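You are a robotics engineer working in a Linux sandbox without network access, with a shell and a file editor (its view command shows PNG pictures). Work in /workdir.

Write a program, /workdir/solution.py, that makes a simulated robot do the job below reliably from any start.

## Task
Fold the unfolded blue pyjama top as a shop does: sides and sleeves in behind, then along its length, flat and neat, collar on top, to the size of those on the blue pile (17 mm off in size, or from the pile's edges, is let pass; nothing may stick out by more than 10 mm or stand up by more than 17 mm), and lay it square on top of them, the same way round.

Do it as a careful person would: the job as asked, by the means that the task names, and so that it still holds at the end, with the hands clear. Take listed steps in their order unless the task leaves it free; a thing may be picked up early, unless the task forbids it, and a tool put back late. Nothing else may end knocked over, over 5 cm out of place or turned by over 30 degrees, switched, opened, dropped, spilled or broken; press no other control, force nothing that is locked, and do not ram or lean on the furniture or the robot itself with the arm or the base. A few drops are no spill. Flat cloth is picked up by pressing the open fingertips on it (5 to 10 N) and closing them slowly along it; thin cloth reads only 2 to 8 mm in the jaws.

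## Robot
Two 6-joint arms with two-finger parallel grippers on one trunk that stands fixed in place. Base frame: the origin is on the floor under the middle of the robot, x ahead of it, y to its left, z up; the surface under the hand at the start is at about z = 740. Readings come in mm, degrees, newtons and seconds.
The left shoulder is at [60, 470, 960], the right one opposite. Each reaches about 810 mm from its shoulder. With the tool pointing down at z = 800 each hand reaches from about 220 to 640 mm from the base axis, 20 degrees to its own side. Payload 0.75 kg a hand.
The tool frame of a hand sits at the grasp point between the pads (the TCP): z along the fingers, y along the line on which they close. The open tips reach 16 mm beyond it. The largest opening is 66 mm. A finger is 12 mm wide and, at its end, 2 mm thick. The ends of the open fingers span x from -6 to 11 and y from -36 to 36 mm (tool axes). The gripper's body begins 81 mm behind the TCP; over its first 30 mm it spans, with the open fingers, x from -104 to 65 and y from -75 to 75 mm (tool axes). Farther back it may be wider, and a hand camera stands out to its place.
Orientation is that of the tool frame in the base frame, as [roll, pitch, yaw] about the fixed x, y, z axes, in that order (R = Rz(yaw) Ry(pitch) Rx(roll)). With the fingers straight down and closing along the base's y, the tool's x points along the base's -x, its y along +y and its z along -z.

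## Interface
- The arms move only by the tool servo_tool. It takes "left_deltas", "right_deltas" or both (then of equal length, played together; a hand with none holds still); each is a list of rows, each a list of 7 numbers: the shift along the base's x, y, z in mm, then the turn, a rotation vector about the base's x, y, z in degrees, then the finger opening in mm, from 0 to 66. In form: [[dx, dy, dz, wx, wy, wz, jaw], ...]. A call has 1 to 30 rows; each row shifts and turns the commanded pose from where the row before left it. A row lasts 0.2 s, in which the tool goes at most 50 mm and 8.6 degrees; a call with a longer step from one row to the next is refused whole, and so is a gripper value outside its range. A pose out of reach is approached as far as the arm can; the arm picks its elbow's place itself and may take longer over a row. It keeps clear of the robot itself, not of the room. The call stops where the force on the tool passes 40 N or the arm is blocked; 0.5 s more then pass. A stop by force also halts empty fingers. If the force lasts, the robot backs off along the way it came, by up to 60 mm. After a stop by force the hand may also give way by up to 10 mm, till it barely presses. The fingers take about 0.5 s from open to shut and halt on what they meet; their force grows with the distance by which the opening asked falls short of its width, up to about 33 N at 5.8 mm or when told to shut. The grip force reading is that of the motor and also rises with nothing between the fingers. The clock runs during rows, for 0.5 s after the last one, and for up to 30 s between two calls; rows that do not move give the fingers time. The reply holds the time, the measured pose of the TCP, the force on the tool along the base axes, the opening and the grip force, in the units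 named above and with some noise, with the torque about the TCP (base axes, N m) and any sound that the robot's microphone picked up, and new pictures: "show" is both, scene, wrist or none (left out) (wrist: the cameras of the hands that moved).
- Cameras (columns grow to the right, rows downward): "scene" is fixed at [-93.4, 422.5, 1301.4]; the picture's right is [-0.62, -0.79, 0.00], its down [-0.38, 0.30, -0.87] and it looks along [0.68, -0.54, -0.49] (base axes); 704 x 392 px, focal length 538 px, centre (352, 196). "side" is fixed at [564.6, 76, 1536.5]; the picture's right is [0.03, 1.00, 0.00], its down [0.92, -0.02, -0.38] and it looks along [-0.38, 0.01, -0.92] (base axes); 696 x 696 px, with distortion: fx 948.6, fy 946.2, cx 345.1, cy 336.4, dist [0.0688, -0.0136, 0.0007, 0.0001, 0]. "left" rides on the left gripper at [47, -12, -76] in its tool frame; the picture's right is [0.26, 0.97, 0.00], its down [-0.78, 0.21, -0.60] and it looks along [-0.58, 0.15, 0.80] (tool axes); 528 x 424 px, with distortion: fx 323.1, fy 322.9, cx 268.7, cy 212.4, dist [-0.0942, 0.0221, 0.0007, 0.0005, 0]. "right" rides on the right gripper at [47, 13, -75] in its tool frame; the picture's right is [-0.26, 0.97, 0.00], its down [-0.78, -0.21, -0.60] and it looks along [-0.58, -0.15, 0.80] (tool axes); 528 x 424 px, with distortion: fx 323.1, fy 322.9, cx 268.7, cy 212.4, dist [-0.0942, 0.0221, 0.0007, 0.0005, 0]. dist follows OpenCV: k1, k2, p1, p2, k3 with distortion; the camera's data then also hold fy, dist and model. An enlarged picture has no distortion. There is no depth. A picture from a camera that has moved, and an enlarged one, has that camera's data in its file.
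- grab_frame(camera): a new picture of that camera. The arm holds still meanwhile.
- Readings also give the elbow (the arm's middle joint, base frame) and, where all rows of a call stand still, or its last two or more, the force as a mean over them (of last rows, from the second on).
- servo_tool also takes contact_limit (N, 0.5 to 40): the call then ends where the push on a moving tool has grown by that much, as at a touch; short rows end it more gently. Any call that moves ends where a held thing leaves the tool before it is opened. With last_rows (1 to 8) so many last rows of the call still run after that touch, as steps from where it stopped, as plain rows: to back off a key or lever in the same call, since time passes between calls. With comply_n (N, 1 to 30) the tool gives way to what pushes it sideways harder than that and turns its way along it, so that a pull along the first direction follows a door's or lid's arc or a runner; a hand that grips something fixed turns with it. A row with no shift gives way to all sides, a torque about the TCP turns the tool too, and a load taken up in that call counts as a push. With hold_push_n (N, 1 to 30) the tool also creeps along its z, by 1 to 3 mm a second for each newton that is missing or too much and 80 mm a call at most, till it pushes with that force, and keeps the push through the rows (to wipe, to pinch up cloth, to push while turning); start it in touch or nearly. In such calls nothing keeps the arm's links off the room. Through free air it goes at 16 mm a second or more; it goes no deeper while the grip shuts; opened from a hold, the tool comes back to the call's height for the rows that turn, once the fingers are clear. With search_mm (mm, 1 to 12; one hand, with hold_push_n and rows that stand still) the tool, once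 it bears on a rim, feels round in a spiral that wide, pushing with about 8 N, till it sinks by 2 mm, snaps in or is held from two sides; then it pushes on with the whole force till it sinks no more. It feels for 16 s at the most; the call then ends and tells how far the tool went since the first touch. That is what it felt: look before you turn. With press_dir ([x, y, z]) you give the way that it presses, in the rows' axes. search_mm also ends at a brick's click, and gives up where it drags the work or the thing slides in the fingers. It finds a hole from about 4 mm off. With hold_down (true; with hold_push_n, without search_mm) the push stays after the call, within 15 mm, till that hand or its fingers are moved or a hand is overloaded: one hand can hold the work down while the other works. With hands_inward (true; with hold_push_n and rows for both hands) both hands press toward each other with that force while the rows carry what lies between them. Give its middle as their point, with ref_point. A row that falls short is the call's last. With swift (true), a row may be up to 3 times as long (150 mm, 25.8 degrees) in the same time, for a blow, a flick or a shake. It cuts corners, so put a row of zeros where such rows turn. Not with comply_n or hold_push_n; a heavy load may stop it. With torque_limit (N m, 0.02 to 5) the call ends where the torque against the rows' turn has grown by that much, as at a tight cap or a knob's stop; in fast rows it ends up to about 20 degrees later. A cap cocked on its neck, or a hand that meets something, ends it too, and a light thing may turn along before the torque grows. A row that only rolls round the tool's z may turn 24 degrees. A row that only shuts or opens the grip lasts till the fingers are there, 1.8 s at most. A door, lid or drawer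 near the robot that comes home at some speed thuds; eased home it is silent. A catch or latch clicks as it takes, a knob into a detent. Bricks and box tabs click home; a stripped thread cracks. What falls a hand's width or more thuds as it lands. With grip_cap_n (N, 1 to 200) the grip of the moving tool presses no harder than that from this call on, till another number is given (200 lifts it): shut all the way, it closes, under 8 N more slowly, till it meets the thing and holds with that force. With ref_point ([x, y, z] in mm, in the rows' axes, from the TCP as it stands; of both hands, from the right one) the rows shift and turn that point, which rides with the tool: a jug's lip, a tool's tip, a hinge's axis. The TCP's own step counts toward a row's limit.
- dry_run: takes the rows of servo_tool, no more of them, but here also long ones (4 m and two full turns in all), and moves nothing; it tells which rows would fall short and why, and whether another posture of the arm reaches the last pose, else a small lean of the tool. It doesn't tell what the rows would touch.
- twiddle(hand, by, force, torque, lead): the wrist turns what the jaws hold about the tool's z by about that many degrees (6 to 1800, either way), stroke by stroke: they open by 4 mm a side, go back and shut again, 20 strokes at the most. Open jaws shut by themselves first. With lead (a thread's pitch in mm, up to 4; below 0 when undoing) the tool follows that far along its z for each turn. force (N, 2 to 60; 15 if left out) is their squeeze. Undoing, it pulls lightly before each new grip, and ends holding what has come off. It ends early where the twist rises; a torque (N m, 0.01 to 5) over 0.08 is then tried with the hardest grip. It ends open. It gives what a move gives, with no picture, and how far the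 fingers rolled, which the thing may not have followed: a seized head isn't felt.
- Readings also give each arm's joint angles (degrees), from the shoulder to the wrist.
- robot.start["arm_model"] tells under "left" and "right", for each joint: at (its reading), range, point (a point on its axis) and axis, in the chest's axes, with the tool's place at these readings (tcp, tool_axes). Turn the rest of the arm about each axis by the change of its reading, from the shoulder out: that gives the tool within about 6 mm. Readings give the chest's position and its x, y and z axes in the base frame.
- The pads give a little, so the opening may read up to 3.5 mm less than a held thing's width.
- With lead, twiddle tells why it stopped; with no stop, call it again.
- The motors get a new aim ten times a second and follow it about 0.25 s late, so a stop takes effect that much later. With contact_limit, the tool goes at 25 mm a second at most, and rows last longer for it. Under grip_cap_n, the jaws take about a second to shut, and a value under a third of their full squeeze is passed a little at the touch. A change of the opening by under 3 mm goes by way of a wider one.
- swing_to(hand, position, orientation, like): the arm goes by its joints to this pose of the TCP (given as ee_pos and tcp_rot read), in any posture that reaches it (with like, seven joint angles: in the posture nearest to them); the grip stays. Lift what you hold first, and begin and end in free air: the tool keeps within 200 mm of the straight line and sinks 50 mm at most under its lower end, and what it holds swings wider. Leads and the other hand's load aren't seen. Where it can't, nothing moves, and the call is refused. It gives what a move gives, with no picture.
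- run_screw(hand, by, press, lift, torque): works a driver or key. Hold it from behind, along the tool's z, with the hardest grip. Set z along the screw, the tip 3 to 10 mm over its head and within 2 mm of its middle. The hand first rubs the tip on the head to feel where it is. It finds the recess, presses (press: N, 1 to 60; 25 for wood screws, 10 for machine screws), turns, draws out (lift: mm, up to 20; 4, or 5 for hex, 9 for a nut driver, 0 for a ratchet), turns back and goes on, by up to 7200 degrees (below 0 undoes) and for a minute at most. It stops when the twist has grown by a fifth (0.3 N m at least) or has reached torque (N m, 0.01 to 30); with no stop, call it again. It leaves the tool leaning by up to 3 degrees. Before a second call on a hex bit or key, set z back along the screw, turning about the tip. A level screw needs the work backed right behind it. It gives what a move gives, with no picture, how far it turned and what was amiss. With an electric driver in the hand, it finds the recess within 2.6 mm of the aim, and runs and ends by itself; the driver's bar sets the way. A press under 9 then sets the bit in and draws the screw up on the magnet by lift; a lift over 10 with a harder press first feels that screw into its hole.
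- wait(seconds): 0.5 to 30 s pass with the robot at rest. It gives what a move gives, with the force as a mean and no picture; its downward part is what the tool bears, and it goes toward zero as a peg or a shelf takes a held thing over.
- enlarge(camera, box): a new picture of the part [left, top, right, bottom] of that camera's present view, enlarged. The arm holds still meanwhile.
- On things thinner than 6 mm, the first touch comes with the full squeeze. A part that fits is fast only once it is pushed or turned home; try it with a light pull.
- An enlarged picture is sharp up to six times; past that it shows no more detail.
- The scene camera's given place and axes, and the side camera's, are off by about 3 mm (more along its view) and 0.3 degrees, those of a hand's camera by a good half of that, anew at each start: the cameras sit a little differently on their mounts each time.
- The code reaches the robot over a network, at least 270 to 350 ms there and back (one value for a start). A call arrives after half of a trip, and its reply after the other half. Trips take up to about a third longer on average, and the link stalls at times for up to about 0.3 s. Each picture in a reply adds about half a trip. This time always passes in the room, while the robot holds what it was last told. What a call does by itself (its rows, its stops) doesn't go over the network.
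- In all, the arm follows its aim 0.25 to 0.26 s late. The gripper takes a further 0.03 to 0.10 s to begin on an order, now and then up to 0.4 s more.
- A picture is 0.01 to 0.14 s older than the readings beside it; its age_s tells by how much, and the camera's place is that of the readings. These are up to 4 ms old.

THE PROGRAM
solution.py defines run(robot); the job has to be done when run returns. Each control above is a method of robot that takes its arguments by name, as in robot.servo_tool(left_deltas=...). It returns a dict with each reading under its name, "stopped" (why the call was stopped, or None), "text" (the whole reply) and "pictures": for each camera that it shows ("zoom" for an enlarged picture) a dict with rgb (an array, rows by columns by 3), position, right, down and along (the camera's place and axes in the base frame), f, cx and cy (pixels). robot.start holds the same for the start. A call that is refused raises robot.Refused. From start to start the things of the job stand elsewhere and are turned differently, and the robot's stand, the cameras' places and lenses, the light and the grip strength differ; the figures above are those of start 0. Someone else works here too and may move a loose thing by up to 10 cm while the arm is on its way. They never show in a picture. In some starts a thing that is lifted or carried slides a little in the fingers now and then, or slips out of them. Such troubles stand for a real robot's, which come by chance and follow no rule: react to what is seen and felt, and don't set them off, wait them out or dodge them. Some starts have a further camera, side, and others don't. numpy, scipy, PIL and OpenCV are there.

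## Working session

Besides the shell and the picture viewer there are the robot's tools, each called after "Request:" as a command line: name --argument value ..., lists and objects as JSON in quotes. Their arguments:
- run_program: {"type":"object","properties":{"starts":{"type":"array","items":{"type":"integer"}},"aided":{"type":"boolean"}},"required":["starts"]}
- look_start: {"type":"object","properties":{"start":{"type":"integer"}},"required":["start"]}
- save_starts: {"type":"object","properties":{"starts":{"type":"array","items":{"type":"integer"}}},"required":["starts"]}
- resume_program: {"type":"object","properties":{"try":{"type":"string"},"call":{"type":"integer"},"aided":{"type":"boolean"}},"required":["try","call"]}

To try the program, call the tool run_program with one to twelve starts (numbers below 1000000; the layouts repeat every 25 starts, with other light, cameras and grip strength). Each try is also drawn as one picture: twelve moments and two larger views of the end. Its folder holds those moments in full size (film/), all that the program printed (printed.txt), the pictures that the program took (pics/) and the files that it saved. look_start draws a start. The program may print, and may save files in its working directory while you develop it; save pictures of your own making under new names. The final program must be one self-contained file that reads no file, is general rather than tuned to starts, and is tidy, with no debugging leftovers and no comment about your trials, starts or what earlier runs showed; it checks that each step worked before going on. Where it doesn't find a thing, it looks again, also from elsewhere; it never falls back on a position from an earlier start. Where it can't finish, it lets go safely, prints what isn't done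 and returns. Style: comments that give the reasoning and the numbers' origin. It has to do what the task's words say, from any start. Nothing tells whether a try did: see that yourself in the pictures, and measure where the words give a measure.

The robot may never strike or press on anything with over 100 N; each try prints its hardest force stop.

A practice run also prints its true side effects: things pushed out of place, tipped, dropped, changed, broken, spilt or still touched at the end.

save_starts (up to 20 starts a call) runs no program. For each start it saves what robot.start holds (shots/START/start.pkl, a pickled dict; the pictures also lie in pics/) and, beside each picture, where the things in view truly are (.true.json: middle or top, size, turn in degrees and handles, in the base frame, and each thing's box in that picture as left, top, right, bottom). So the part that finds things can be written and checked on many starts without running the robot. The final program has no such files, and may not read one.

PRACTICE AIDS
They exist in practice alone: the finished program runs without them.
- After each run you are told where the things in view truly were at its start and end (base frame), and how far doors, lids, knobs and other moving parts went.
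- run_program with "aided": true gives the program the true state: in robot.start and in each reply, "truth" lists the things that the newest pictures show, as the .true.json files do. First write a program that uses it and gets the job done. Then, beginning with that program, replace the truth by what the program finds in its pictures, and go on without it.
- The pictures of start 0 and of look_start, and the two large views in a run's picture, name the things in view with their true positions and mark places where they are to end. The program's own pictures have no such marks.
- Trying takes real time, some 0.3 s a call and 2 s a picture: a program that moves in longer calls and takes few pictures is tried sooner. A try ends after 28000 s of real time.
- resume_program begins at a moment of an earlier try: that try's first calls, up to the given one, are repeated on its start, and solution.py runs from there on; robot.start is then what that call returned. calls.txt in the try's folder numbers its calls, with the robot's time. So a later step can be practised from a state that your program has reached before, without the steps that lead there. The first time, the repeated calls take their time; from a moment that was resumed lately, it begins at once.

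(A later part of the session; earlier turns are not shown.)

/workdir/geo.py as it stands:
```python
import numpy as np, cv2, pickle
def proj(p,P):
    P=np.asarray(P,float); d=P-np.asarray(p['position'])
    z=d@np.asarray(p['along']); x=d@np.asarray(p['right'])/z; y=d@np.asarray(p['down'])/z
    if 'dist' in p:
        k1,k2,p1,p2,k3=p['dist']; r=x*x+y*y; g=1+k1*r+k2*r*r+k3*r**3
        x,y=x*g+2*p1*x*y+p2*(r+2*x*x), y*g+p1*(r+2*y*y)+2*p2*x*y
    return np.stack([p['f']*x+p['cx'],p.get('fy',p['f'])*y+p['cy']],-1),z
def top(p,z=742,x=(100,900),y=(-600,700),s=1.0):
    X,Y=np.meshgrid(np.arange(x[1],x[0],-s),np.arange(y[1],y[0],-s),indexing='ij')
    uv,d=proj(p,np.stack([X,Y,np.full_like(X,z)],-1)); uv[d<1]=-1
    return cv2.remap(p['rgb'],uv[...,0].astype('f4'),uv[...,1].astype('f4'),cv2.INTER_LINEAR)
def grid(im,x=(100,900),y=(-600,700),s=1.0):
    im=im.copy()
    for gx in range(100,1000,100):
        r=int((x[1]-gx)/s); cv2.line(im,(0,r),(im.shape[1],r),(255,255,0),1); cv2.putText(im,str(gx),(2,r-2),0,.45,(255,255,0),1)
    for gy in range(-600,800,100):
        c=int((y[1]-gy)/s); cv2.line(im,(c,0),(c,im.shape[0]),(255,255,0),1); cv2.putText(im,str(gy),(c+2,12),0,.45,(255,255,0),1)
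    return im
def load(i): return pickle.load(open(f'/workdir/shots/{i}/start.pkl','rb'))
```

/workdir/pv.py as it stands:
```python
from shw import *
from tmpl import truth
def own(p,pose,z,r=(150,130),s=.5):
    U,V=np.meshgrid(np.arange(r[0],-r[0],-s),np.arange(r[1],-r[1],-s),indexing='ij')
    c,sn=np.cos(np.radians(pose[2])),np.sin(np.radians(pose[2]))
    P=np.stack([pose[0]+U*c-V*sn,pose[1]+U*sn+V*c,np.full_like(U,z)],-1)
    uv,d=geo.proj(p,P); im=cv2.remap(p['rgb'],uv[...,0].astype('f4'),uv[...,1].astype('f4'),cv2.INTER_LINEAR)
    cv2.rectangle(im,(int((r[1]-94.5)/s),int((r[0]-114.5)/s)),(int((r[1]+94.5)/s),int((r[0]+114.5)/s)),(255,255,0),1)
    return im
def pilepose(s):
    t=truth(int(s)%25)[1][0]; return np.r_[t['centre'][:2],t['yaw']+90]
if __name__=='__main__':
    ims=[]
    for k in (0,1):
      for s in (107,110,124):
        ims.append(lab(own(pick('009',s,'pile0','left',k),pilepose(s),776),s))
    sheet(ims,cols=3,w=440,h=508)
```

```bash
cd /workdir; cat dev/p3_shapes.py dev/var.py dev/dbg.py
```

```text
# ---------------------------------------------------------------- the top's shape

# The left half of a short-sleeved top, in its own frame: the origin is the middle of the hem and
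# the collar lies toward -x. Hem corner, armpit, the cuff's two ends (the outer one is blunt),
# shoulder, the collar's foot and tip, and the neckline. The fit scales it to the top that is seen.
HALF_TOP = np.array([(0, 166), (-263, 166), (-247, 202.5), (-339, 260), (-348, 251), (-381, 196.5), (-410, 140),
                     (-440, 64), (-451, 53), (-438, 32), (-434, 0)], float)
FLAT_HEIGHT = 4.0       # of the flat top's edge over the table


def top_outline(numbers):
    """numbers: x, y, turn, and by how many percent the top is longer and wider than HALF_TOP."""
    whole = np.vstack([HALF_TOP, HALF_TOP[-2::-1] * [1, -1]])
    return place_points(np.c_[whole * (1 + numbers[3:5] / 100.0), np.full(len(whole), FLAT_HEIGHT)], numbers)


def table_grid(height, cell, x=(100.0, 800.0), y=(-560.0, 720.0)):
    xs, ys = np.meshgrid(np.arange(*x, cell), np.arange(*y, cell), indexing="ij")
    return np.dstack([xs, ys, np.full_like(xs, height)])


def search(eyes, views, outline, ignore=None):
    """A rough pose of an outline: it is slid and turned over the plan of the table.

    Cloth counts for a pose just inside the outline and against it just outside; the
    middle is left out, as a print may be white. Cloth within the polygon ignore is left out too.
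    """
    cell, reach, band = 8.0, 44, np.ones((9, 9), np.uint8)
    grid = table_grid(eyes.table + outline[:, 2].mean(), cell)
    plan = eyes.plan(views, grid)
    if ignore is not None:
        cv2.fillPoly(plan, [np.round((ignore[:, :2] - grid[0, 0, :2]) / cell)[:, ::-1].astype(np.int32)], 0.0)
    plan, middle = np.pad(plan, reach), (outline.max(axis=0) + outline.min(axis=0)) / 2
    best = (-np.inf, None)
    for angle in range(-180, 180, 5):
        origin = -place_points(middle, [0, 0, angle])[:2]
        corners = place_points(outline, [*origin, angle])[:, 1::-1] / cell + reach
        shape = cv2.fillPoly(np.zeros((2 * reach + 1,) * 2, np.float32), [np.round(corners).astype(np.int32)], 1.0)
        score = cv2.matchTemplate(plan, 2 * shape - cv2.erode(shape, band) - cv2.dilate(shape, band), cv2.TM_CCORR)
        row, column = np.unravel_index(score.argmax(), score.shape)
        if score[row, column] > best[0]:
            best = (score[row, column], np.r_[grid[row, column, :2] + origin, angle])
    return best[1]


def coverage(outline, matched):
    """The share of an outline's length along which edge points were found."""
    ends = np.roll(outline, -1, axis=0)
    marks = np.vstack([np.linspace(a, b, int(np.linalg.norm(b - a) / 5.0) + 1, endpoint=False)
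                       for a, b in zip(outline, ends)])
    if len(matched) == 0:
        return 0.0
    return float((np.linalg.norm(marks[:, None, :2] - matched[:, :2], axis=2).min(axis=1) < 8.0).mean())


ROLL_HEIGHT = 11.0      # a fold rolls to about twice this height, and is widest half-way up


def shoulder_line(half_width):
    """How far from the hem the shoulder's edge lies at this distance from the middle."""
    return float(np.interp(half_width, HALF_TOP[7:4:-1, 1], HALF_TOP[7:4:-1, 0]))


def strip_outline(numbers):
    """The top with its sides folded in: x, y, turn, then the half-widths at hem, middle and shoulder, left and right."""
    halves = []
    for side, (hem, middle, shoulder) in ((1, numbers[3:6]), (-1, numbers[6:9])):
        half = np.array([(0, hem - 30, FLAT_HEIGHT), (0, hem, ROLL_HEIGHT), (-200, middle, ROLL_HEIGHT),
                         (shoulder_line(shoulder), shoulder, ROLL_HEIGHT)]
                        + [(u, v, FLAT_HEIGHT) for u, v in HALF_TOP[7:]])
        halves.append(half * [1, side, 1])
    return place_points(np.vstack([halves[0], halves[1][-2::-1]]), numbers)


def lower_outline(numbers):
    """The hem's end of that strip: x, y, turn, and the half-widths at the hem and 170 mm from it."""
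    half = np.array([(0, numbers[3] - 30, FLAT_HEIGHT), (0, numbers[3], ROLL_HEIGHT), (-170, numbers[4], ROLL_HEIGHT)])
    return place_points(np.vstack([half, half[::-1] * [1, -1, 1]]), numbers)


def packet_outline(numbers, base=0.0):
    """A folded top, its collar toward +x: x, y and turn of its middle, length and width."""
    end, side = numbers[3] / 2, numbers[4] / 2
    tip = HALF_TOP[:, 0].min()
    half = np.array([(end + tip - u, v, 14.0) for u, v in HALF_TOP[:6:-1]]
                    + [(end + tip - shoulder_line(side), side, 18.0), (-end + 12, side, 18.0), (-end, side - 25, 16.0)])
    return place_points(np.vstack([half, half[:0:-1] * [1, -1, 1]]) + base * UP, numbers)


PILE_HEIGHT = 42.0      # two folded tops
# The left half of a top on the pile, seen from above: neckline, collar, shoulder, side and fold.
HALF_FOLDED = np.array([(96, 0), (99, 28), (108, 51), (97, 61), (88, 88), (-98, 88), (-109, 72), (-114, 35)], float)


def pile_outline(numbers):
    """numbers: x, y and turn of the upper top, its collar toward +x, and by how many percent it is larger."""
    whole = np.vstack([HALF_FOLDED, HALF_FOLDED[:0:-1] * [1, -1]]) * (1 + numbers[3] / 100.0)
    return place_points(np.c_[whole, np.full(len(whole), PILE_HEIGHT - 8.0)], numbers)

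DEV_SHOW='wrist'
def mark(t): SPY.tag=t
def say(*a): SPY.say(*a)
def fake_pile(p):
    if not getattr(SPY.r,'fake',0): return p
    t=max([t for t in SPY.start['truth'] if t['name'].startswith('folded')],key=lambda t:t['centre'][2]); return np.array([*t['centre'][:2],t['yaw']+90,0.])
P1=[(-80,115),(-20,135),(30,120),(55,95),(72,64)]
P3=[(-80,150),(-40,180),(10,150),(50,100),(72,64)]
VAR={400:dict(),
 401:dict(SWEEP=(30,0,38),CARRY_WAY=P1),
 402:dict(SWEEP=(30,0,26),CARRY_WAY=P3),
 407:dict(SWEEP=(45,0,32),CARRY_U=22,SLEEVE_BITE=34),
 408:dict(SWEEP=(30,14,32),CARRY_WAY=P1,CARRY_U=22,SLEEVE_BITE=34),
 412:dict(LAY_TWIST=0,SWEEP=(35,0,32),CARRY_WAY=P3,CARRY_U=22),
 414:dict(LAY_Z=52,SWEEP=(35,0,36),CARRY_BITE=48),
 416:dict(SWEEP=(18,0,32),CARRY_BITE=48,CARRY_WAY=P3,SLEEVE_BITE=34),
 419:dict(SWEEP=(40,14,28),LAY_TWIST=0,CARRY_WAY=P1,CARRY_PACE=45),
 420:dict(SWEEP=(40,10,36),LAY_TWIST=-40,CARRY_PACE=45),
}
def main(robot):
    globals().update(VAR.get(robot.num,{})); do_job(Rig(robot))


import os, pickle, time, traceback
np.set_printoptions(precision=1, suppress=True, linewidth=200)
class Spy:
    """development only: logs calls and views"""
    def __init__(s, robot):
        s.r=robot; s.start=robot.start; s.Refused=robot.Refused; s.f=open('log.txt','w'); s.t0=time.time(); s.tag=''; s.views=[]; s.truths=[]; s.joints=[]; s.last=robot.start; s.n=0
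        s.num=int(os.getcwd().split('start')[-1].split('_')[0]) if 'start' in os.getcwd() else 0
    def say(s,*a): print(*a,file=s.f,flush=True)
    def __getattr__(s,name):
        def f(**kw):
            s.last=getattr(s.r,name)(**kw); s.n+=1; s.kw=kw; s.name=name; return s.last
        return f
def spy_on(robot):
    global SPY
    SPY=Spy(robot); take=Rig.take
    def take2(rig,reply):
        v=take(rig,reply); s=SPY
        import sys
        fr=sys._getframe(1); names=[]
        while fr and len(names)<1:
            if fr.f_code.co_name not in('move','press','grab','<listcomp>','take2'): names.append(fr.f_code.co_name)
            fr=fr.f_back
        line=f"#{s.n} {reply.get('time_s',0):.1f}s rt{time.time()-s.t0:.0f} {names[0]} {s.tag}"
        for a in rig.arms:
            if a.name+'_deltas' in getattr(s,'kw',{}):
                s.joints.append(dict(n=s.n,tag=s.tag,arm=a.name,q=a.joints.copy(),cmd=a.command,qc=a.inverse(*a.command,a.joints)[0],drag=a.drag.copy(),bias=a.bias.copy(),unsure=a.unsure,press='hold_push_n' in s.kw,F=a.force,T=reply.get(a.name+'_wrist_torque'),J=a.forward(a.joints)[2]))
                p,R=a.pose(); line+=f" | {a.name[0]} {p} e={p-a.aim[0]} F={a.force} gap={a.gap}"
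        if reply.get('stopped'): line+=' STOP '+reply['stopped'][:80]
        if s.name!='grab_frame': s.say(line)
        for w in v: s.views.append((s.n,s.tag or names[0],w))
        for t in reply.get('truth') or []:
            if t['name'].startswith('unf') and getattr(s,'lt',None)!=t.get('own_corners'):
                s.lt=t.get('own_corners'); s.say('   truth',np.array(t['own_corners']).astype(int).tolist(),'neck',t['neck'],'top',t['top_z'],'open',t['lies_open'])
            s.truths.append((s.n,s.tag,t))
        s.rig=rig
        return v
    Rig.take=take2
    return SPY
def spy_save():
    s=SPY
    if not hasattr(s,'rig'): return
    s.rig.eyes.place([w for _,_,w in s.views])
    pickle.dump(dict(joints=s.joints,truths=s.truths,errors=s.rig.eyes.errors,certainty=s.rig.eyes.certainty,cast=s.rig.eyes.cast,extra=getattr(s,'__dict__').get('extra'),
       views=[dict(n=n,tag=t,camera=w.camera,rgb=w.rgb,origin=w.origin,axes=w.axes,lens=w.lens,dist=w.dist,given=w.given,joints=getattr(w,'joints',None)) for n,t,w in s.views]),open('log.pkl','wb'))
def run(robot):
    spy=spy_on(robot)
    try: main(spy)
    except Exception: spy.say(traceback.format_exc()); print(traceback.format_exc()[-300:])
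    finally: spy_save()
```

```bash
cd /workdir; cat ev.py st.py off.py shw.py fake.py; ls runs | tail -30; ls runs/018_start412; cat runs/018_start412/log.txt | cut -c1-260 | tail -40
```

```text
# ev.py run starts: packet on the table and on the pile, top-down in their own frames
from pv import *
import re
def num(run,s,word):
    ls=[l for l in open(f'runs/{run}_start{s}/log.txt') if l.startswith(word+' [')]
    return np.array(ls[-1][ls[-1].index('[')+1:ls[-1].index(']')].split(),float) if ls else None
def truepile(run,s):
    d,l=L(f'{run}_start{s}'); t=[t for n,g,t in l['truths'] if t['name'].startswith('folded') and t['centre'][2]>765]
    return np.r_[t[-1]['centre'][:2],t[-1]['yaw']+90] if t else pilepose(s)
if __name__=='__main__':
    run=sys.argv[1]; a=[]; b=[]
    for s in sys.argv[2:]:
        p=pick(run,s,'pile1','left'); q=pick(run,s,'survey2','left'); pk=num(run,s,'packet')
        if p is None: continue
        a.append(lab(own(q,pk,765,r=(160,135)),s)); b.append(lab(own(p,truepile(run,s),800,r=(160,135)),s))
    n=min(5,len(a)); ims=[]
    for i in range(0,len(a),n):
        for r in (a,b): ims+=r[i:i+n]+[np.zeros((9,9,3),'u1')]*(n-len(r[i:i+n]))
    sheet(ims,cols=n,w=300,h=355)
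# st.py run: one line a start
import sys,glob,pickle,re,numpy as np
from ev import num
run=sys.argv[1]
for d in sorted(glob.glob(f'runs/{run}_start*'),key=lambda d:int(d.split('start')[1])):
    s=d.split('start')[1]; txt=open(d+'/log.txt').read(); l=pickle.load(open(d+'/log.pkl','rb')); T={}
    for n,g,t in l['truths']:
        if t['name'].startswith('unf') and 'own_corners' in t: T[g]=t
    gaps=[','.join(re.findall(r'gap=([0-9.]+)',x)) for x in txt.split('\n') if len(x.split())>4 and x[0]=='#' and x.split()[4] in('close','hang')]
    o=f"{s} g {' '.join(gaps)}"
    st=num(run,s,'strip'); pk=num(run,s,'packet'); pl=num(run,s,'placed')
    if st is not None: o+=f' | st {st[2:].round().astype(int)}'
    if 'survey2' in T and pk is not None:
        t=T['survey2']; oc=np.array(t['own_corners']); h=oc[:2,:2].mean(0); u=np.array([np.cos(np.radians(pk[2])),np.sin(np.radians(pk[2]))]); nk=np.array(t['neck'][:2])-h
        o+=f" | pk {pk[3]:.0f}x{pk[4]:.0f} nk {nk@u:.0f},{nk@[-u[1],u[0]]:.0f} top {t['top_z']:.0f}"
    if pl is not None: o+=f" | pl {pl.round().astype(int)} top "+' '.join(f"{T[k]['top_z']:.0f}" for k in('pile1','pile3') if k in T)
    P=[t for n,g,t in l['truths'] if t['name'].startswith('folded') and t['centre'][2]>765]
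    if P: o+=f" pile {np.linalg.norm(np.subtract(P[-1]['centre'],P[0]['centre'])):.0f}"
    if 'Traceback' in txt or 'STOP' in txt: o+=' !! '+txt.strip().split('\n')[-1][:90]
    print(re.sub(r'\[ +','[',re.sub(' +',' ',o)))
# offline: rebuild Eyes and Views from a run's log
import pickle,numpy as np,glob,sys
g={}
exec(''.join(open(f'/workdir/dev/{f}.py').read() for f in ('p1_arm','p2_vision','p3_shapes','p4_motion')),g)
globals().update({k:v for k,v in g.items() if not k.startswith('__')})
np.set_printoptions(precision=1,suppress=True,linewidth=200)
class Log:
    def __init__(s,run,start):
        s.l=pickle.load(open(f'/workdir/runs/{run}_start{start}/log.pkl','rb')); st=pickle.load(open(f'/workdir/shots/{int(start)%25}/start.pkl','rb'))
        s.arms={h:Arm(h,st) for h in('left','right')}; s.eyes=Eyes(st,s.arms); s.eyes.cast=s.l['cast']
    def views(s,tag,cams=None):
        out=[]
        for v in s.l['views']:
            if v['tag']==tag and (cams is None or v['camera'] in cams):
                w=View.__new__(View); w.camera=v['camera']; w.arm=None; w.rgb=v['rgb']; w.lens=v['lens']; w.dist=v['dist']; w.given=(v['origin'],v['axes']); w.n=v['n']
                w.segment(s.eyes.cast[w.camera]); out.append(w)
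                if (w.camera,'mount') not in s.eyes.slots: s.eyes.slots[w.camera,'mount']=s.eyes.slots['scene','mount']
        s.eyes.errors[s.eyes.slots['table']]=s.l['errors'][-1]
        s.eyes.place(out); return out
    def truth(s,tag,name='unf',k=-1):
        return [t for n,g_,t in s.l['truths'] if g_==tag and t['name'].startswith(name)][k]
# shw.py run tag camera starts...: top-down pictures
import sys
from plan import *; from sheet import sheet
def pick(run,s,tag,cam,k=-1):
    d,l=L(f'{run}_start{s}'); v=[v for v in l['views'] if v['tag']==tag and v['camera']==cam]
    return asp(v[k]) if v else None
def lab(im,t): im=np.ascontiguousarray(im); cv2.putText(im,str(t),(40,40),0,.8,(255,0,0),2); return im
if __name__=='__main__':
    run,tag,cam=sys.argv[1:4]; ims=[]
    for s in sys.argv[4:]:
        for c in cam.split(','):
            p=pick(run,s,tag,c.upper().lower())
            if p: ims.append(lab(td(p,z=750,s=1.1,x=(190,740),y=(-220,220)) if c.islower() else p['rgb'],s))
    sheet(ims,cols=min(4,len(ims)) if cam.islower() else 3,**(dict(w=400,h=500) if cam.islower() else {}))
# dry check of a program against a perfect arm (pictures are the start's)
import pickle,sys,os,numpy as np
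from scipy.spatial.transform import Rotation as Rot
g={}; exec(open('/workdir/solution.py').read(),g)
g['Arm'].LAG=g['Arm'].SAG=g['Arm'].SAG_PER_MM=np.zeros(6)
_rows=g['Arm'].rows
def rows(a,path,stride=1.):
    q=a.joints
    for tip,axes,jaw in path:
        q,e=a.inverse(tip-16*axes[:,2],axes,q)
        if e>1: print('plan unreachable',g['SPY'].tag,a.name,tip,round(e))
    return _rows(a,path,stride)
g['Arm'].rows=rows
class Fake:
    fake=1
    class Refused(Exception): pass
    def __init__(s,i):
        s.start=pickle.load(open(f'/workdir/shots/{i%25}/start.pkl','rb')); s.A={h:g['Arm'](h,s.start) for h in('left','right')}; s.cur=dict(s.start); s.P={}; sys.path.insert(0,'/workdir'); o=os.getcwd(); os.chdir('/workdir'); from tmpl import truth; s.start['truth']=truth(i%25)[1]; os.chdir(o)
    def pic(s,c):
        p=dict(s.start['pictures'][c])
        if c in s.A:
            a=s.A[c]; v=g['View'](p,c,g['Arm'](c,s.start)); t,R,_=a.forward(a.joints); v.origin=t+R@v.given[0]; v.axes=R@v.given[1]
            p.update(position=v.origin,right=v.axes[:,0],down=v.axes[:,1],along=v.axes[:,2])
        else: v=g['View'](p,c); v.origin,v.axes=v.given
        import cv2
        sys.path.insert(0,'/workdir'); os_=os.getcwd(); os.chdir('/workdir'); from tmpl import truth; sh,pl,hem,u,_=truth(int(sys.argv[1])%25); os.chdir(os_)
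        h,w=p['rgb'].shape[:2]; U,V=np.meshgrid(np.arange(w),np.arange(h)); Q=v.on_plane(v.rays(np.c_[U.ravel(),V.ravel()]),744)[0]
        tex=np.zeros((2000,2000,3),np.uint8); tex[:]=(150,150,155)
        pose=g['SPY'].__dict__.get('goal',np.r_[hem,g['angle_of'](u),0,0])
        cv2.fillPoly(tex,[np.int32((g['top_outline'](pose)[:,:2]+1000)*16)],(85,120,152),cv2.LINE_AA,4)
        p['rgb']=cv2.remap(tex,np.clip(Q[:,:2]+1000,0,1999).reshape(h,w,2).astype('f4'),None,cv2.INTER_LINEAR); return p
    def servo_tool(s,show='none',swift=False,**kw):
        pics={}; s.cur=dict(s.cur)
        for h,a in s.A.items():
            for r in kw.get(h+'_deltas',[]):
                assert np.linalg.norm(r[:3])<=50*(1+2*swift) and np.linalg.norm(r[3:6])<=8.6*(1+2*swift) and 0<=r[6]<=66 and len(kw[h+'_deltas'])<=30,r
                a.command=(a.command[0]+r[:3],g['turn'](np.array(r[3:6]))@a.command[1]); q,e=a.inverse(*a.command,a.joints)
                if e>1: print('unreachable',g['SPY'].tag,h,a.command[0],e,q)
                if np.abs(q-a.joints).max()>(30 if not swift else 60): print('jump',g['SPY'].tag,h,a.command[0],q-a.joints)
                a.joints=q; s.cur[h+'_finger_gap']=max(6,r[6])
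            s.cur[h+'_joint angles']=np.insert(a.joints,2,0)
            if h+'_deltas' in kw and show in('wrist','both'): pics[h]=s.pic(h)
        s.cur['time_s']+=.8+.2*max(len(kw.get(h+'_deltas',[])) for h in s.A); s.cur['pictures']=pics; return s.cur
    def grab_frame(s,camera): return dict(pictures={camera:s.pic(camera)})
    def dry_run(s,**kw): return dict(text='')
d=f'/tmp/fake_start{sys.argv[1]}'; os.makedirs(d,exist_ok=True); os.chdir(d); g['run'](Fake(int(sys.argv[1])))
015_start207
015_start210
015_start211
015_start214
015_start216
015_start218
015_start220
015_start223
015_start224
016_start224
017_start300
017_start301
017_start302
017_start307
017_start310
017_start314
017_start318
017_start320
017_start323
017_start324
018_start400
018_start401
018_start402
018_start407
018_start408
018_start412
018_start414
018_start416
018_start419
018_start420
calls.txt
film
film.png
log.pkl
log.txt
pics
printed.txt
solution.py
hem [532.6 -38.6  -2.7  72.1  81.1] [533.  -24.3  -1.7  71.9  77.7] 287
#32 71.8s rt482 fold_lengthwise flip | l [500.   33.3 803.9] e=[2.9 1.3 6.6] F=[-4.7  3.6 -0.7] gap=3.0 | r [ 490.2 -106.5  799.3] e=[-0.3 -0.9  2.1] F=[-3.8 -3.1  0.1] gap=3.6
   truth [[524, 13, 745], [512, -112, 751], [485, 28, 765], [480, 43, 752]] neck [482.0, -37.0, 809.0] top 822.0 open 0.22
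#33 73.2s rt503 fold_lengthwise lay | l [502.3  31.6 777.5] e=[ 2.2 -0.3  0.3] F=[-3.4  2.3  1.9] gap=3.0 | r [ 493.7 -106.1  775.3] e=[ 0.2 -0.4 -1.9] F=[-4.1 -2.6  1. ] gap=3.6
   truth [[524, 13, 744], [509, -109, 748], [486, 25, 764], [480, 39, 750]] neck [484.0, -39.0, 788.0] top 799.0 open 0.22
#34 74.8s rt525 fold_lengthwise open2 | l [515.5  28.8 777.4] e=[ 1.4 -2.4  0.1] F=[-7.1  5.2  1. ] gap=30.0 | r [ 509.8 -106.1  773.9] e=[ 2.3  0.2 -3.4] F=[-4.5 -2.7  1.4] gap=29.7
   truth [[524, 13, 744], [510, -108, 751], [486, 27, 766], [480, 42, 752]] neck [490.0, -37.0, 778.0] top 798.0 open 0.23
#35 76.8s rt547 fold_lengthwise sweep | l [550.4  26.7 774.6] e=[ 1.4 -2.9  3.4] F=[1.5 0.2 1.2] gap=30.0 | r [ 544.2 -106.4  768.2] e=[ 1.7  1.6 -3.1] F=[1.5 0.9 0.7] gap=29.7
   truth [[524, 13, 744], [510, -108, 750], [487, 27, 767], [480, 42, 752]] neck [523.0, -39.0, 776.0] top 792.0 open 0.24
#36 82.2s rt577 fold_lengthwise up2 | l [421.1 125.6 932.8] e=[ 1.1 -4.4 -7.2] F=[ 4.7 -4.1  0.2] gap=66.0 | r [ 421.9 -129.   933.9] e=[ 1.9  1.  -6.1] F=[3.4 3.2 0.3] gap=65.7
   truth [[524, 13, 745], [510, -109, 749], [488, 26, 767], [480, 42, 752]] neck [562.0, -40.0, 742.0] top 780.0 open 0.25
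#37 84.0s rt582 survey survey2 | l [ 330.9  188.3 1015.6] e=[ 0.9 -1.7 -4.4] F=[ 3.5 -2.7  1. ] gap=66.0 | r [ 332.6 -190.5 1018.1] e=[ 2.6 -0.5 -1.9] F=[3.4 3.2 1. ] gap=65.7
packet [454.1 -31.3  -2.8 232.4 167. ] 1.0
#39 86.5s rt586 do_job survey2 | r [ 284.  -299.5 1001.9] e=[4.  0.5 1.9] F=[2.8 1.6 0.6] gap=65.7
#40 88.9s rt589 look_down_on pile2 | l [ 314.5  428.4 1120.1] e=[ 2.3 -0.9  0.1] F=[-3.2 -0.1 -3.2] gap=66.0
pile [315.3 449.7 -14.6  -0.2] [0.948051948051948, 0.8516129032258064]
#41 92.5s rt592 hover hover | l [478.5  34.  869.1] e=[-1.  -4.   9.3] F=[-5.1  3.7  0.4] gap=60.1
#42 94.0s rt595 hover hover | l [479.4  38.5 806.2] e=[-0.1  0.6  1.4] F=[ 0.3 -0.5  2.4] gap=60.1
#43 95.9s rt605 close_on down | l [478.9  40.1 756.8] e=[-0.6  2.1  1. ] F=[0.2 0.2 1.3] gap=60.1
   truth [[524, 13, 745], [510, -109, 749], [488, 28, 765], [480, 43, 752]] neck [562.0, -40.0, 742.0] top 777.0 open 0.26
#44 98.8s rt639 close_on press | l [477.8  40.2 749.1] e=[-1.7  2.3 -6.7] F=[-7.   6.8 10.9] gap=60.4
   truth [[524, 13, 744], [510, -109, 749], [487, 27, 760], [479, 45, 754]] neck [560.0, -38.0, 742.0] top 777.0 open 0.25
#45 100.9s rt678 close_on close | l [486.9  11.9 747.5] e=[  9.1 -28.3  -1.6] F=[-0.7  4.5 12.5] gap=7.9
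   truth [[530, -1, 745], [511, -114, 748], [497, 5, 754], [486, 7, 748]] neck [566.0, -44.0, 742.0] top 778.0 open 0.24
#46 102.7s rt704 carry hang | l [475.9  27.9 803.4] e=[ -2.9   3.9 -10.8] F=[ 4.9 -4.3 -2.2] gap=7.3
   truth [[527, 14, 746], [510, -103, 751], [486, 21, 809], [475, 23, 804]] neck [551.0, -12.0, 742.0] top 832.0 open 0.23
#47 105.8s rt738 carry bring | l [321.  366.2 893.1] e=[-3.7  2.3  3.8] F=[ 0.6 -0.8 -3.7] gap=7.3
   truth [[423, 282, 756], [287, 178, 749], [338, 360, 898], [327, 364, 892]] neck [404.0, 342.0, 823.0] top 918.0 open 0.24
#48 108.8s rt777 carry lay3 | l [359.5 508.3 807.9] e=[-4.5 -2.4  4.7] F=[-2.2 -1.7  2.1] gap=7.3
   truth [[398, 283, 775], [254, 254, 747], [380, 502, 814], [369, 505, 808]] neck [411.0, 436.0, 783.0] top 834.0 open 0.32
#49 110.8s rt800 carry open3 | l [364.3 527.8 806.4] e=[-4.9 -2.1  3.1] F=[-3.6 -1.5  0.7] gap=50.2
   truth [[396, 281, 776], [254, 254, 747], [379, 507, 808], [367, 526, 790]] neck [415.0, 437.0, 783.0] top 827.0 open 0.33
#50 112.2s rt807 carry open3 | l [367.9 540.7 875.2] e=[-4.4 -0.9  1.9] F=[ 1.   0.4 -2.5] gap=50.2
#51 114.6s rt810 look_down_on pile1 | l [ 320.5  425.6 1119.4] e=[ 8.4 -3.7 -0.6] F=[-4.   0.1 -3.1] gap=66.0
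placed [-11.4  -3.2   6.6 220.  180.1] cov 0.5974842767295597
#53 120.1s rt828 do_job pat | l [379.9 487.7 858.5] e=[-4.9  0.2 -0.7] F=[ 0.2 -0.2 -2.6] gap=60.1
   truth [[396, 281, 776], [254, 254, 747], [379, 508, 807], [367, 527, 790]] neck [415.0, 437.0, 783.0] top 826.0 open 0.33
#54 123.3s rt842 do_job pat | l [354.1 379.3 860. ] e=[-2.2 -1.9  0.8] F=[-0.3  0.1 -1.7] gap=60.1
   truth [[391, 278, 776], [254, 254, 747], [379, 508, 807], [367, 527, 790]] neck [415.0, 438.0, 783.0] top 826.0 open 0.33
#55 127.0s rt850 look_down_on pile3 | l [ 318.8  428.2 1119.4] e=[ 6.7 -1.1 -0.6] F=[-2.6  0.1 -3.1] gap=66.0
```

```bash
cd /workdir; python3 st.py 018; python3 ev.py 018 400 401 402 412 416 419; cat shots/0/*side*.true.json | head -c 3000; ls shots/0 shots/0/pics
```

```text
400 g 1.9,2.1 2.7 3.7,4.0 7.4 6.6 | st [-1 90 83 85 84 85 88] | pk 233x182 nk 44,4 top 775 | pl [4 8 6 230 192] top 829 829 pile 0
401 g 1.8,2.6 2.3 4.2,3.9 7.0 6.5 | st [2 101 92 95 87 84 88] | pk 237x193 nk 48,-5 top 781 | pl [9 -2 1 232 195] top 829 829 pile 0
402 g 2.2,2.2 3.8,3.5 9.0 8.0 | st [0 102 90 85 91 90 91] | pk 235x194 nk 35,-2 top 778 | pl [5 -10 3 224 201] top 831 830 pile 0
407 g 2.2,2.2 3.7,2.8 8.1 7.4 | st [0 93 85 81 77 79 80] | pk 229x174 nk 36,2 top 782 | pl [1 -4 -2 204 165] top 1126 1126 pile 0
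408 g 2.3,2.5 4.4,3.0 8.2 7.2 | st [-1 96 84 86 69 79 81] | pk 228x176 nk 36,-0 top 782 | pl [3 2 5 231 178] top 830 828 pile 1
412 g 2.3,2.0 3.3,4.0 7.9 7.3 | st [-2 80 77 81 64 79 86] | pk 232x167 nk 45,10 top 780 | pl [-11 -3 7 220 180] top 827 826 pile 0
414 g 2.2,2.6 4.4,3.1 8.8 7.7 | st [0 104 92 87 88 93 90] | pk 230x196 nk 24,8 top 782 | pl [-1 2 0 219 204] top 837 836 pile 0
416 g 2.3,2.3 4.0,4.3 6.6 5.3 | st [-2 96 84 88 71 78 87] | pk 227x177 nk 36,15 top 780 | pl [3 -9 4 218 185] top 819 817 pile 0
419 g 3.0,2.0 4.0,3.8 7.8 7.5 | st [1 93 84 87 78 80 86] | pk 240x179 nk 52,21 top 778 | pl [0 -4 -1 210 163] top 823 822 pile 0
420 g 2.0,2.0 3.8,3.8 7.8 6.5 | st [-2 103 93 82 75 80 83] | pk 225x183 nk 32,13 top 793 | pl [-2 -3 4 234 196] top 829 826 pile 0
shots/0:
pics
start.pkl

shots/0/pics:
000_left.json
000_left.png
000_left.true.json
000_right.json
000_right.png
000_right.true.json
000_scene.json
000_scene.png
000_scene.true.json
000_side.json
000_side.png
000_side.true.jsoncat: 'shots/0/*side*.true.json': No such file or directory
```

View /workdir/pics/a.png

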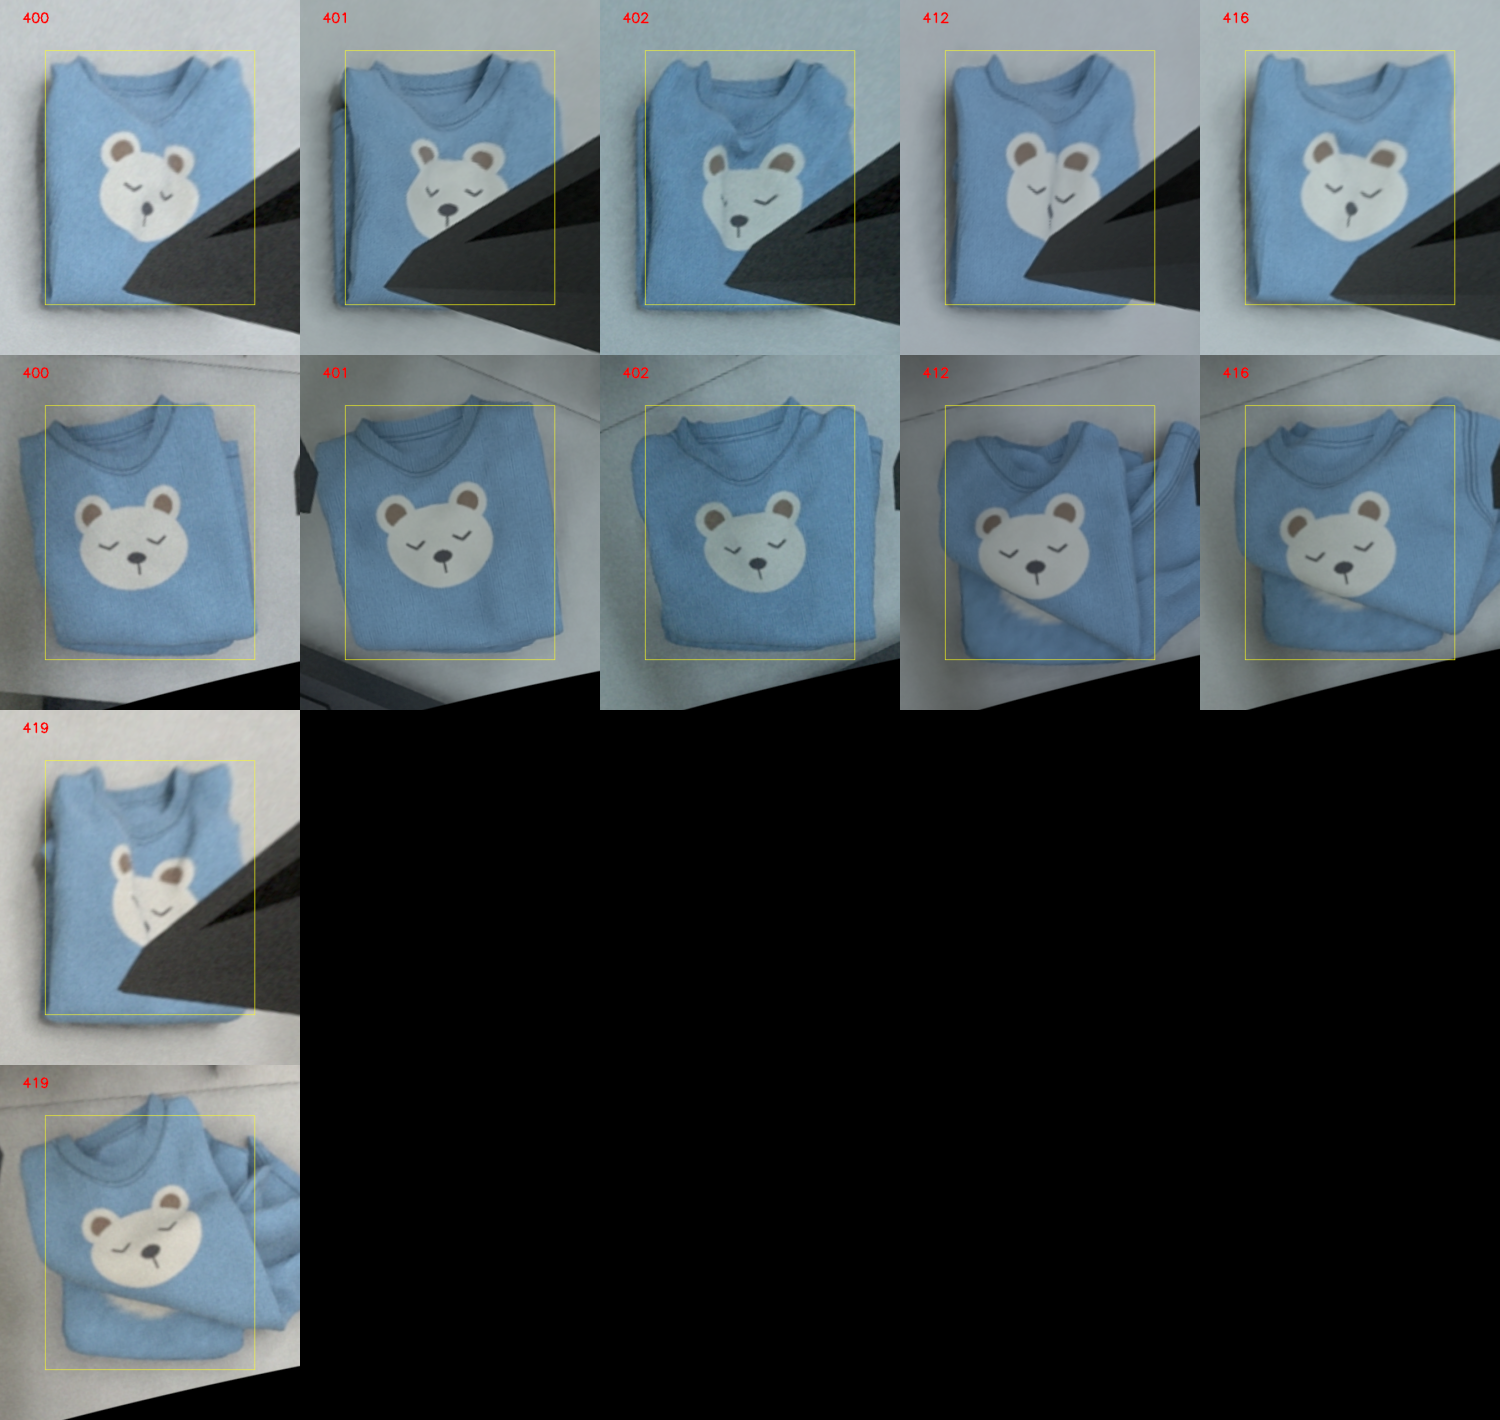

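```bash
cd /workdir; cat shots/0/pics/000_side.true.json | head -c 3000; echo; cat runs/018_start400/printed.txt | head -30; cat pv.py plan.py | head -80
```

```text
{"time_s": 0.0, "things": [{"name": "unfolded blue pyjama top", "centre": [436.0, 49.0, 742.0], "corners": [[349.0, -214.0, 743.0], [684.0, -91.0, 742.0], [648.0, 240.0, 742.0], [295.0, 288.0, 743.0]], "top_z": 748.0, "own_corners": [[648.0, 240.0, 742.0], [684.0, -91.0, 742.0], [349.0, -214.0, 743.0], [295.0, 288.0, 743.0]], "lies_open": 1.0, "neck": [234.0, 27.0, 742.0], "box": [-14, 310, 592, 701]}, {"name": "folded blue pyjama top", "centre": [361.0, 475.0, 771.0], "size": [189.0, 229.0, 21.0], "yaw": -84.0, "tilt": 0, "foot_top_z": [761.0, 782.0]}, {"name": "folded blue pyjama top", "centre": [361.0, 482.0, 750.0], "size": [189.0, 229.0, 21.0], "yaw": -87.0, "tilt": 0, "foot_top_z": [738.0, 762.0]}]}
from shw import *
from tmpl import truth
def own(p,pose,z,r=(150,130),s=.5):
    U,V=np.meshgrid(np.arange(r[0],-r[0],-s),np.arange(r[1],-r[1],-s),indexing='ij')
    c,sn=np.cos(np.radians(pose[2])),np.sin(np.radians(pose[2]))
    P=np.stack([pose[0]+U*c-V*sn,pose[1]+U*sn+V*c,np.full_like(U,z)],-1)
    uv,d=geo.proj(p,P); im=cv2.remap(p['rgb'],uv[...,0].astype('f4'),uv[...,1].astype('f4'),cv2.INTER_LINEAR)
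    cv2.rectangle(im,(int((r[1]-94.5)/s),int((r[0]-114.5)/s)),(int((r[1]+94.5)/s),int((r[0]+114.5)/s)),(255,255,0),1)
    return im
def pilepose(s):
    t=truth(int(s)%25)[1][0]; return np.r_[t['centre'][:2],t['yaw']+90]
if __name__=='__main__':
    ims=[]
    for k in (0,1):
      for s in (107,110,124):
        ims.append(lab(own(pick('009',s,'pile0','left',k),pilepose(s),776),s))
    sheet(ims,cols=3,w=440,h=508)
# top-down pictures from a run's log.pkl
import sys,pickle,glob,json,numpy as np,cv2
import geo
def L(run): 
    d=glob.glob(f'/workdir/runs/{run}')[0]; return d,pickle.load(open(d+'/log.pkl','rb'))
def asp(v): return dict(rgb=v['rgb'],position=v['origin'],right=v['axes'][:,0],down=v['axes'][:,1],along=v['axes'][:,2],f=v['lens'][0,0],fy=v['lens'][1,1],cx=v['lens'][0,2],cy=v['lens'][1,2],dist=v['dist'])
def frompng(f):
    p=json.load(open(f[:-4]+'.json')); p['rgb']=cv2.imread(f)[:,:,::-1].copy(); return p
def td(p,z=748,x=(160,760),y=(-300,300),s=1.0): return geo.grid(geo.top(p,z,x,y,s),x,y,s)
```

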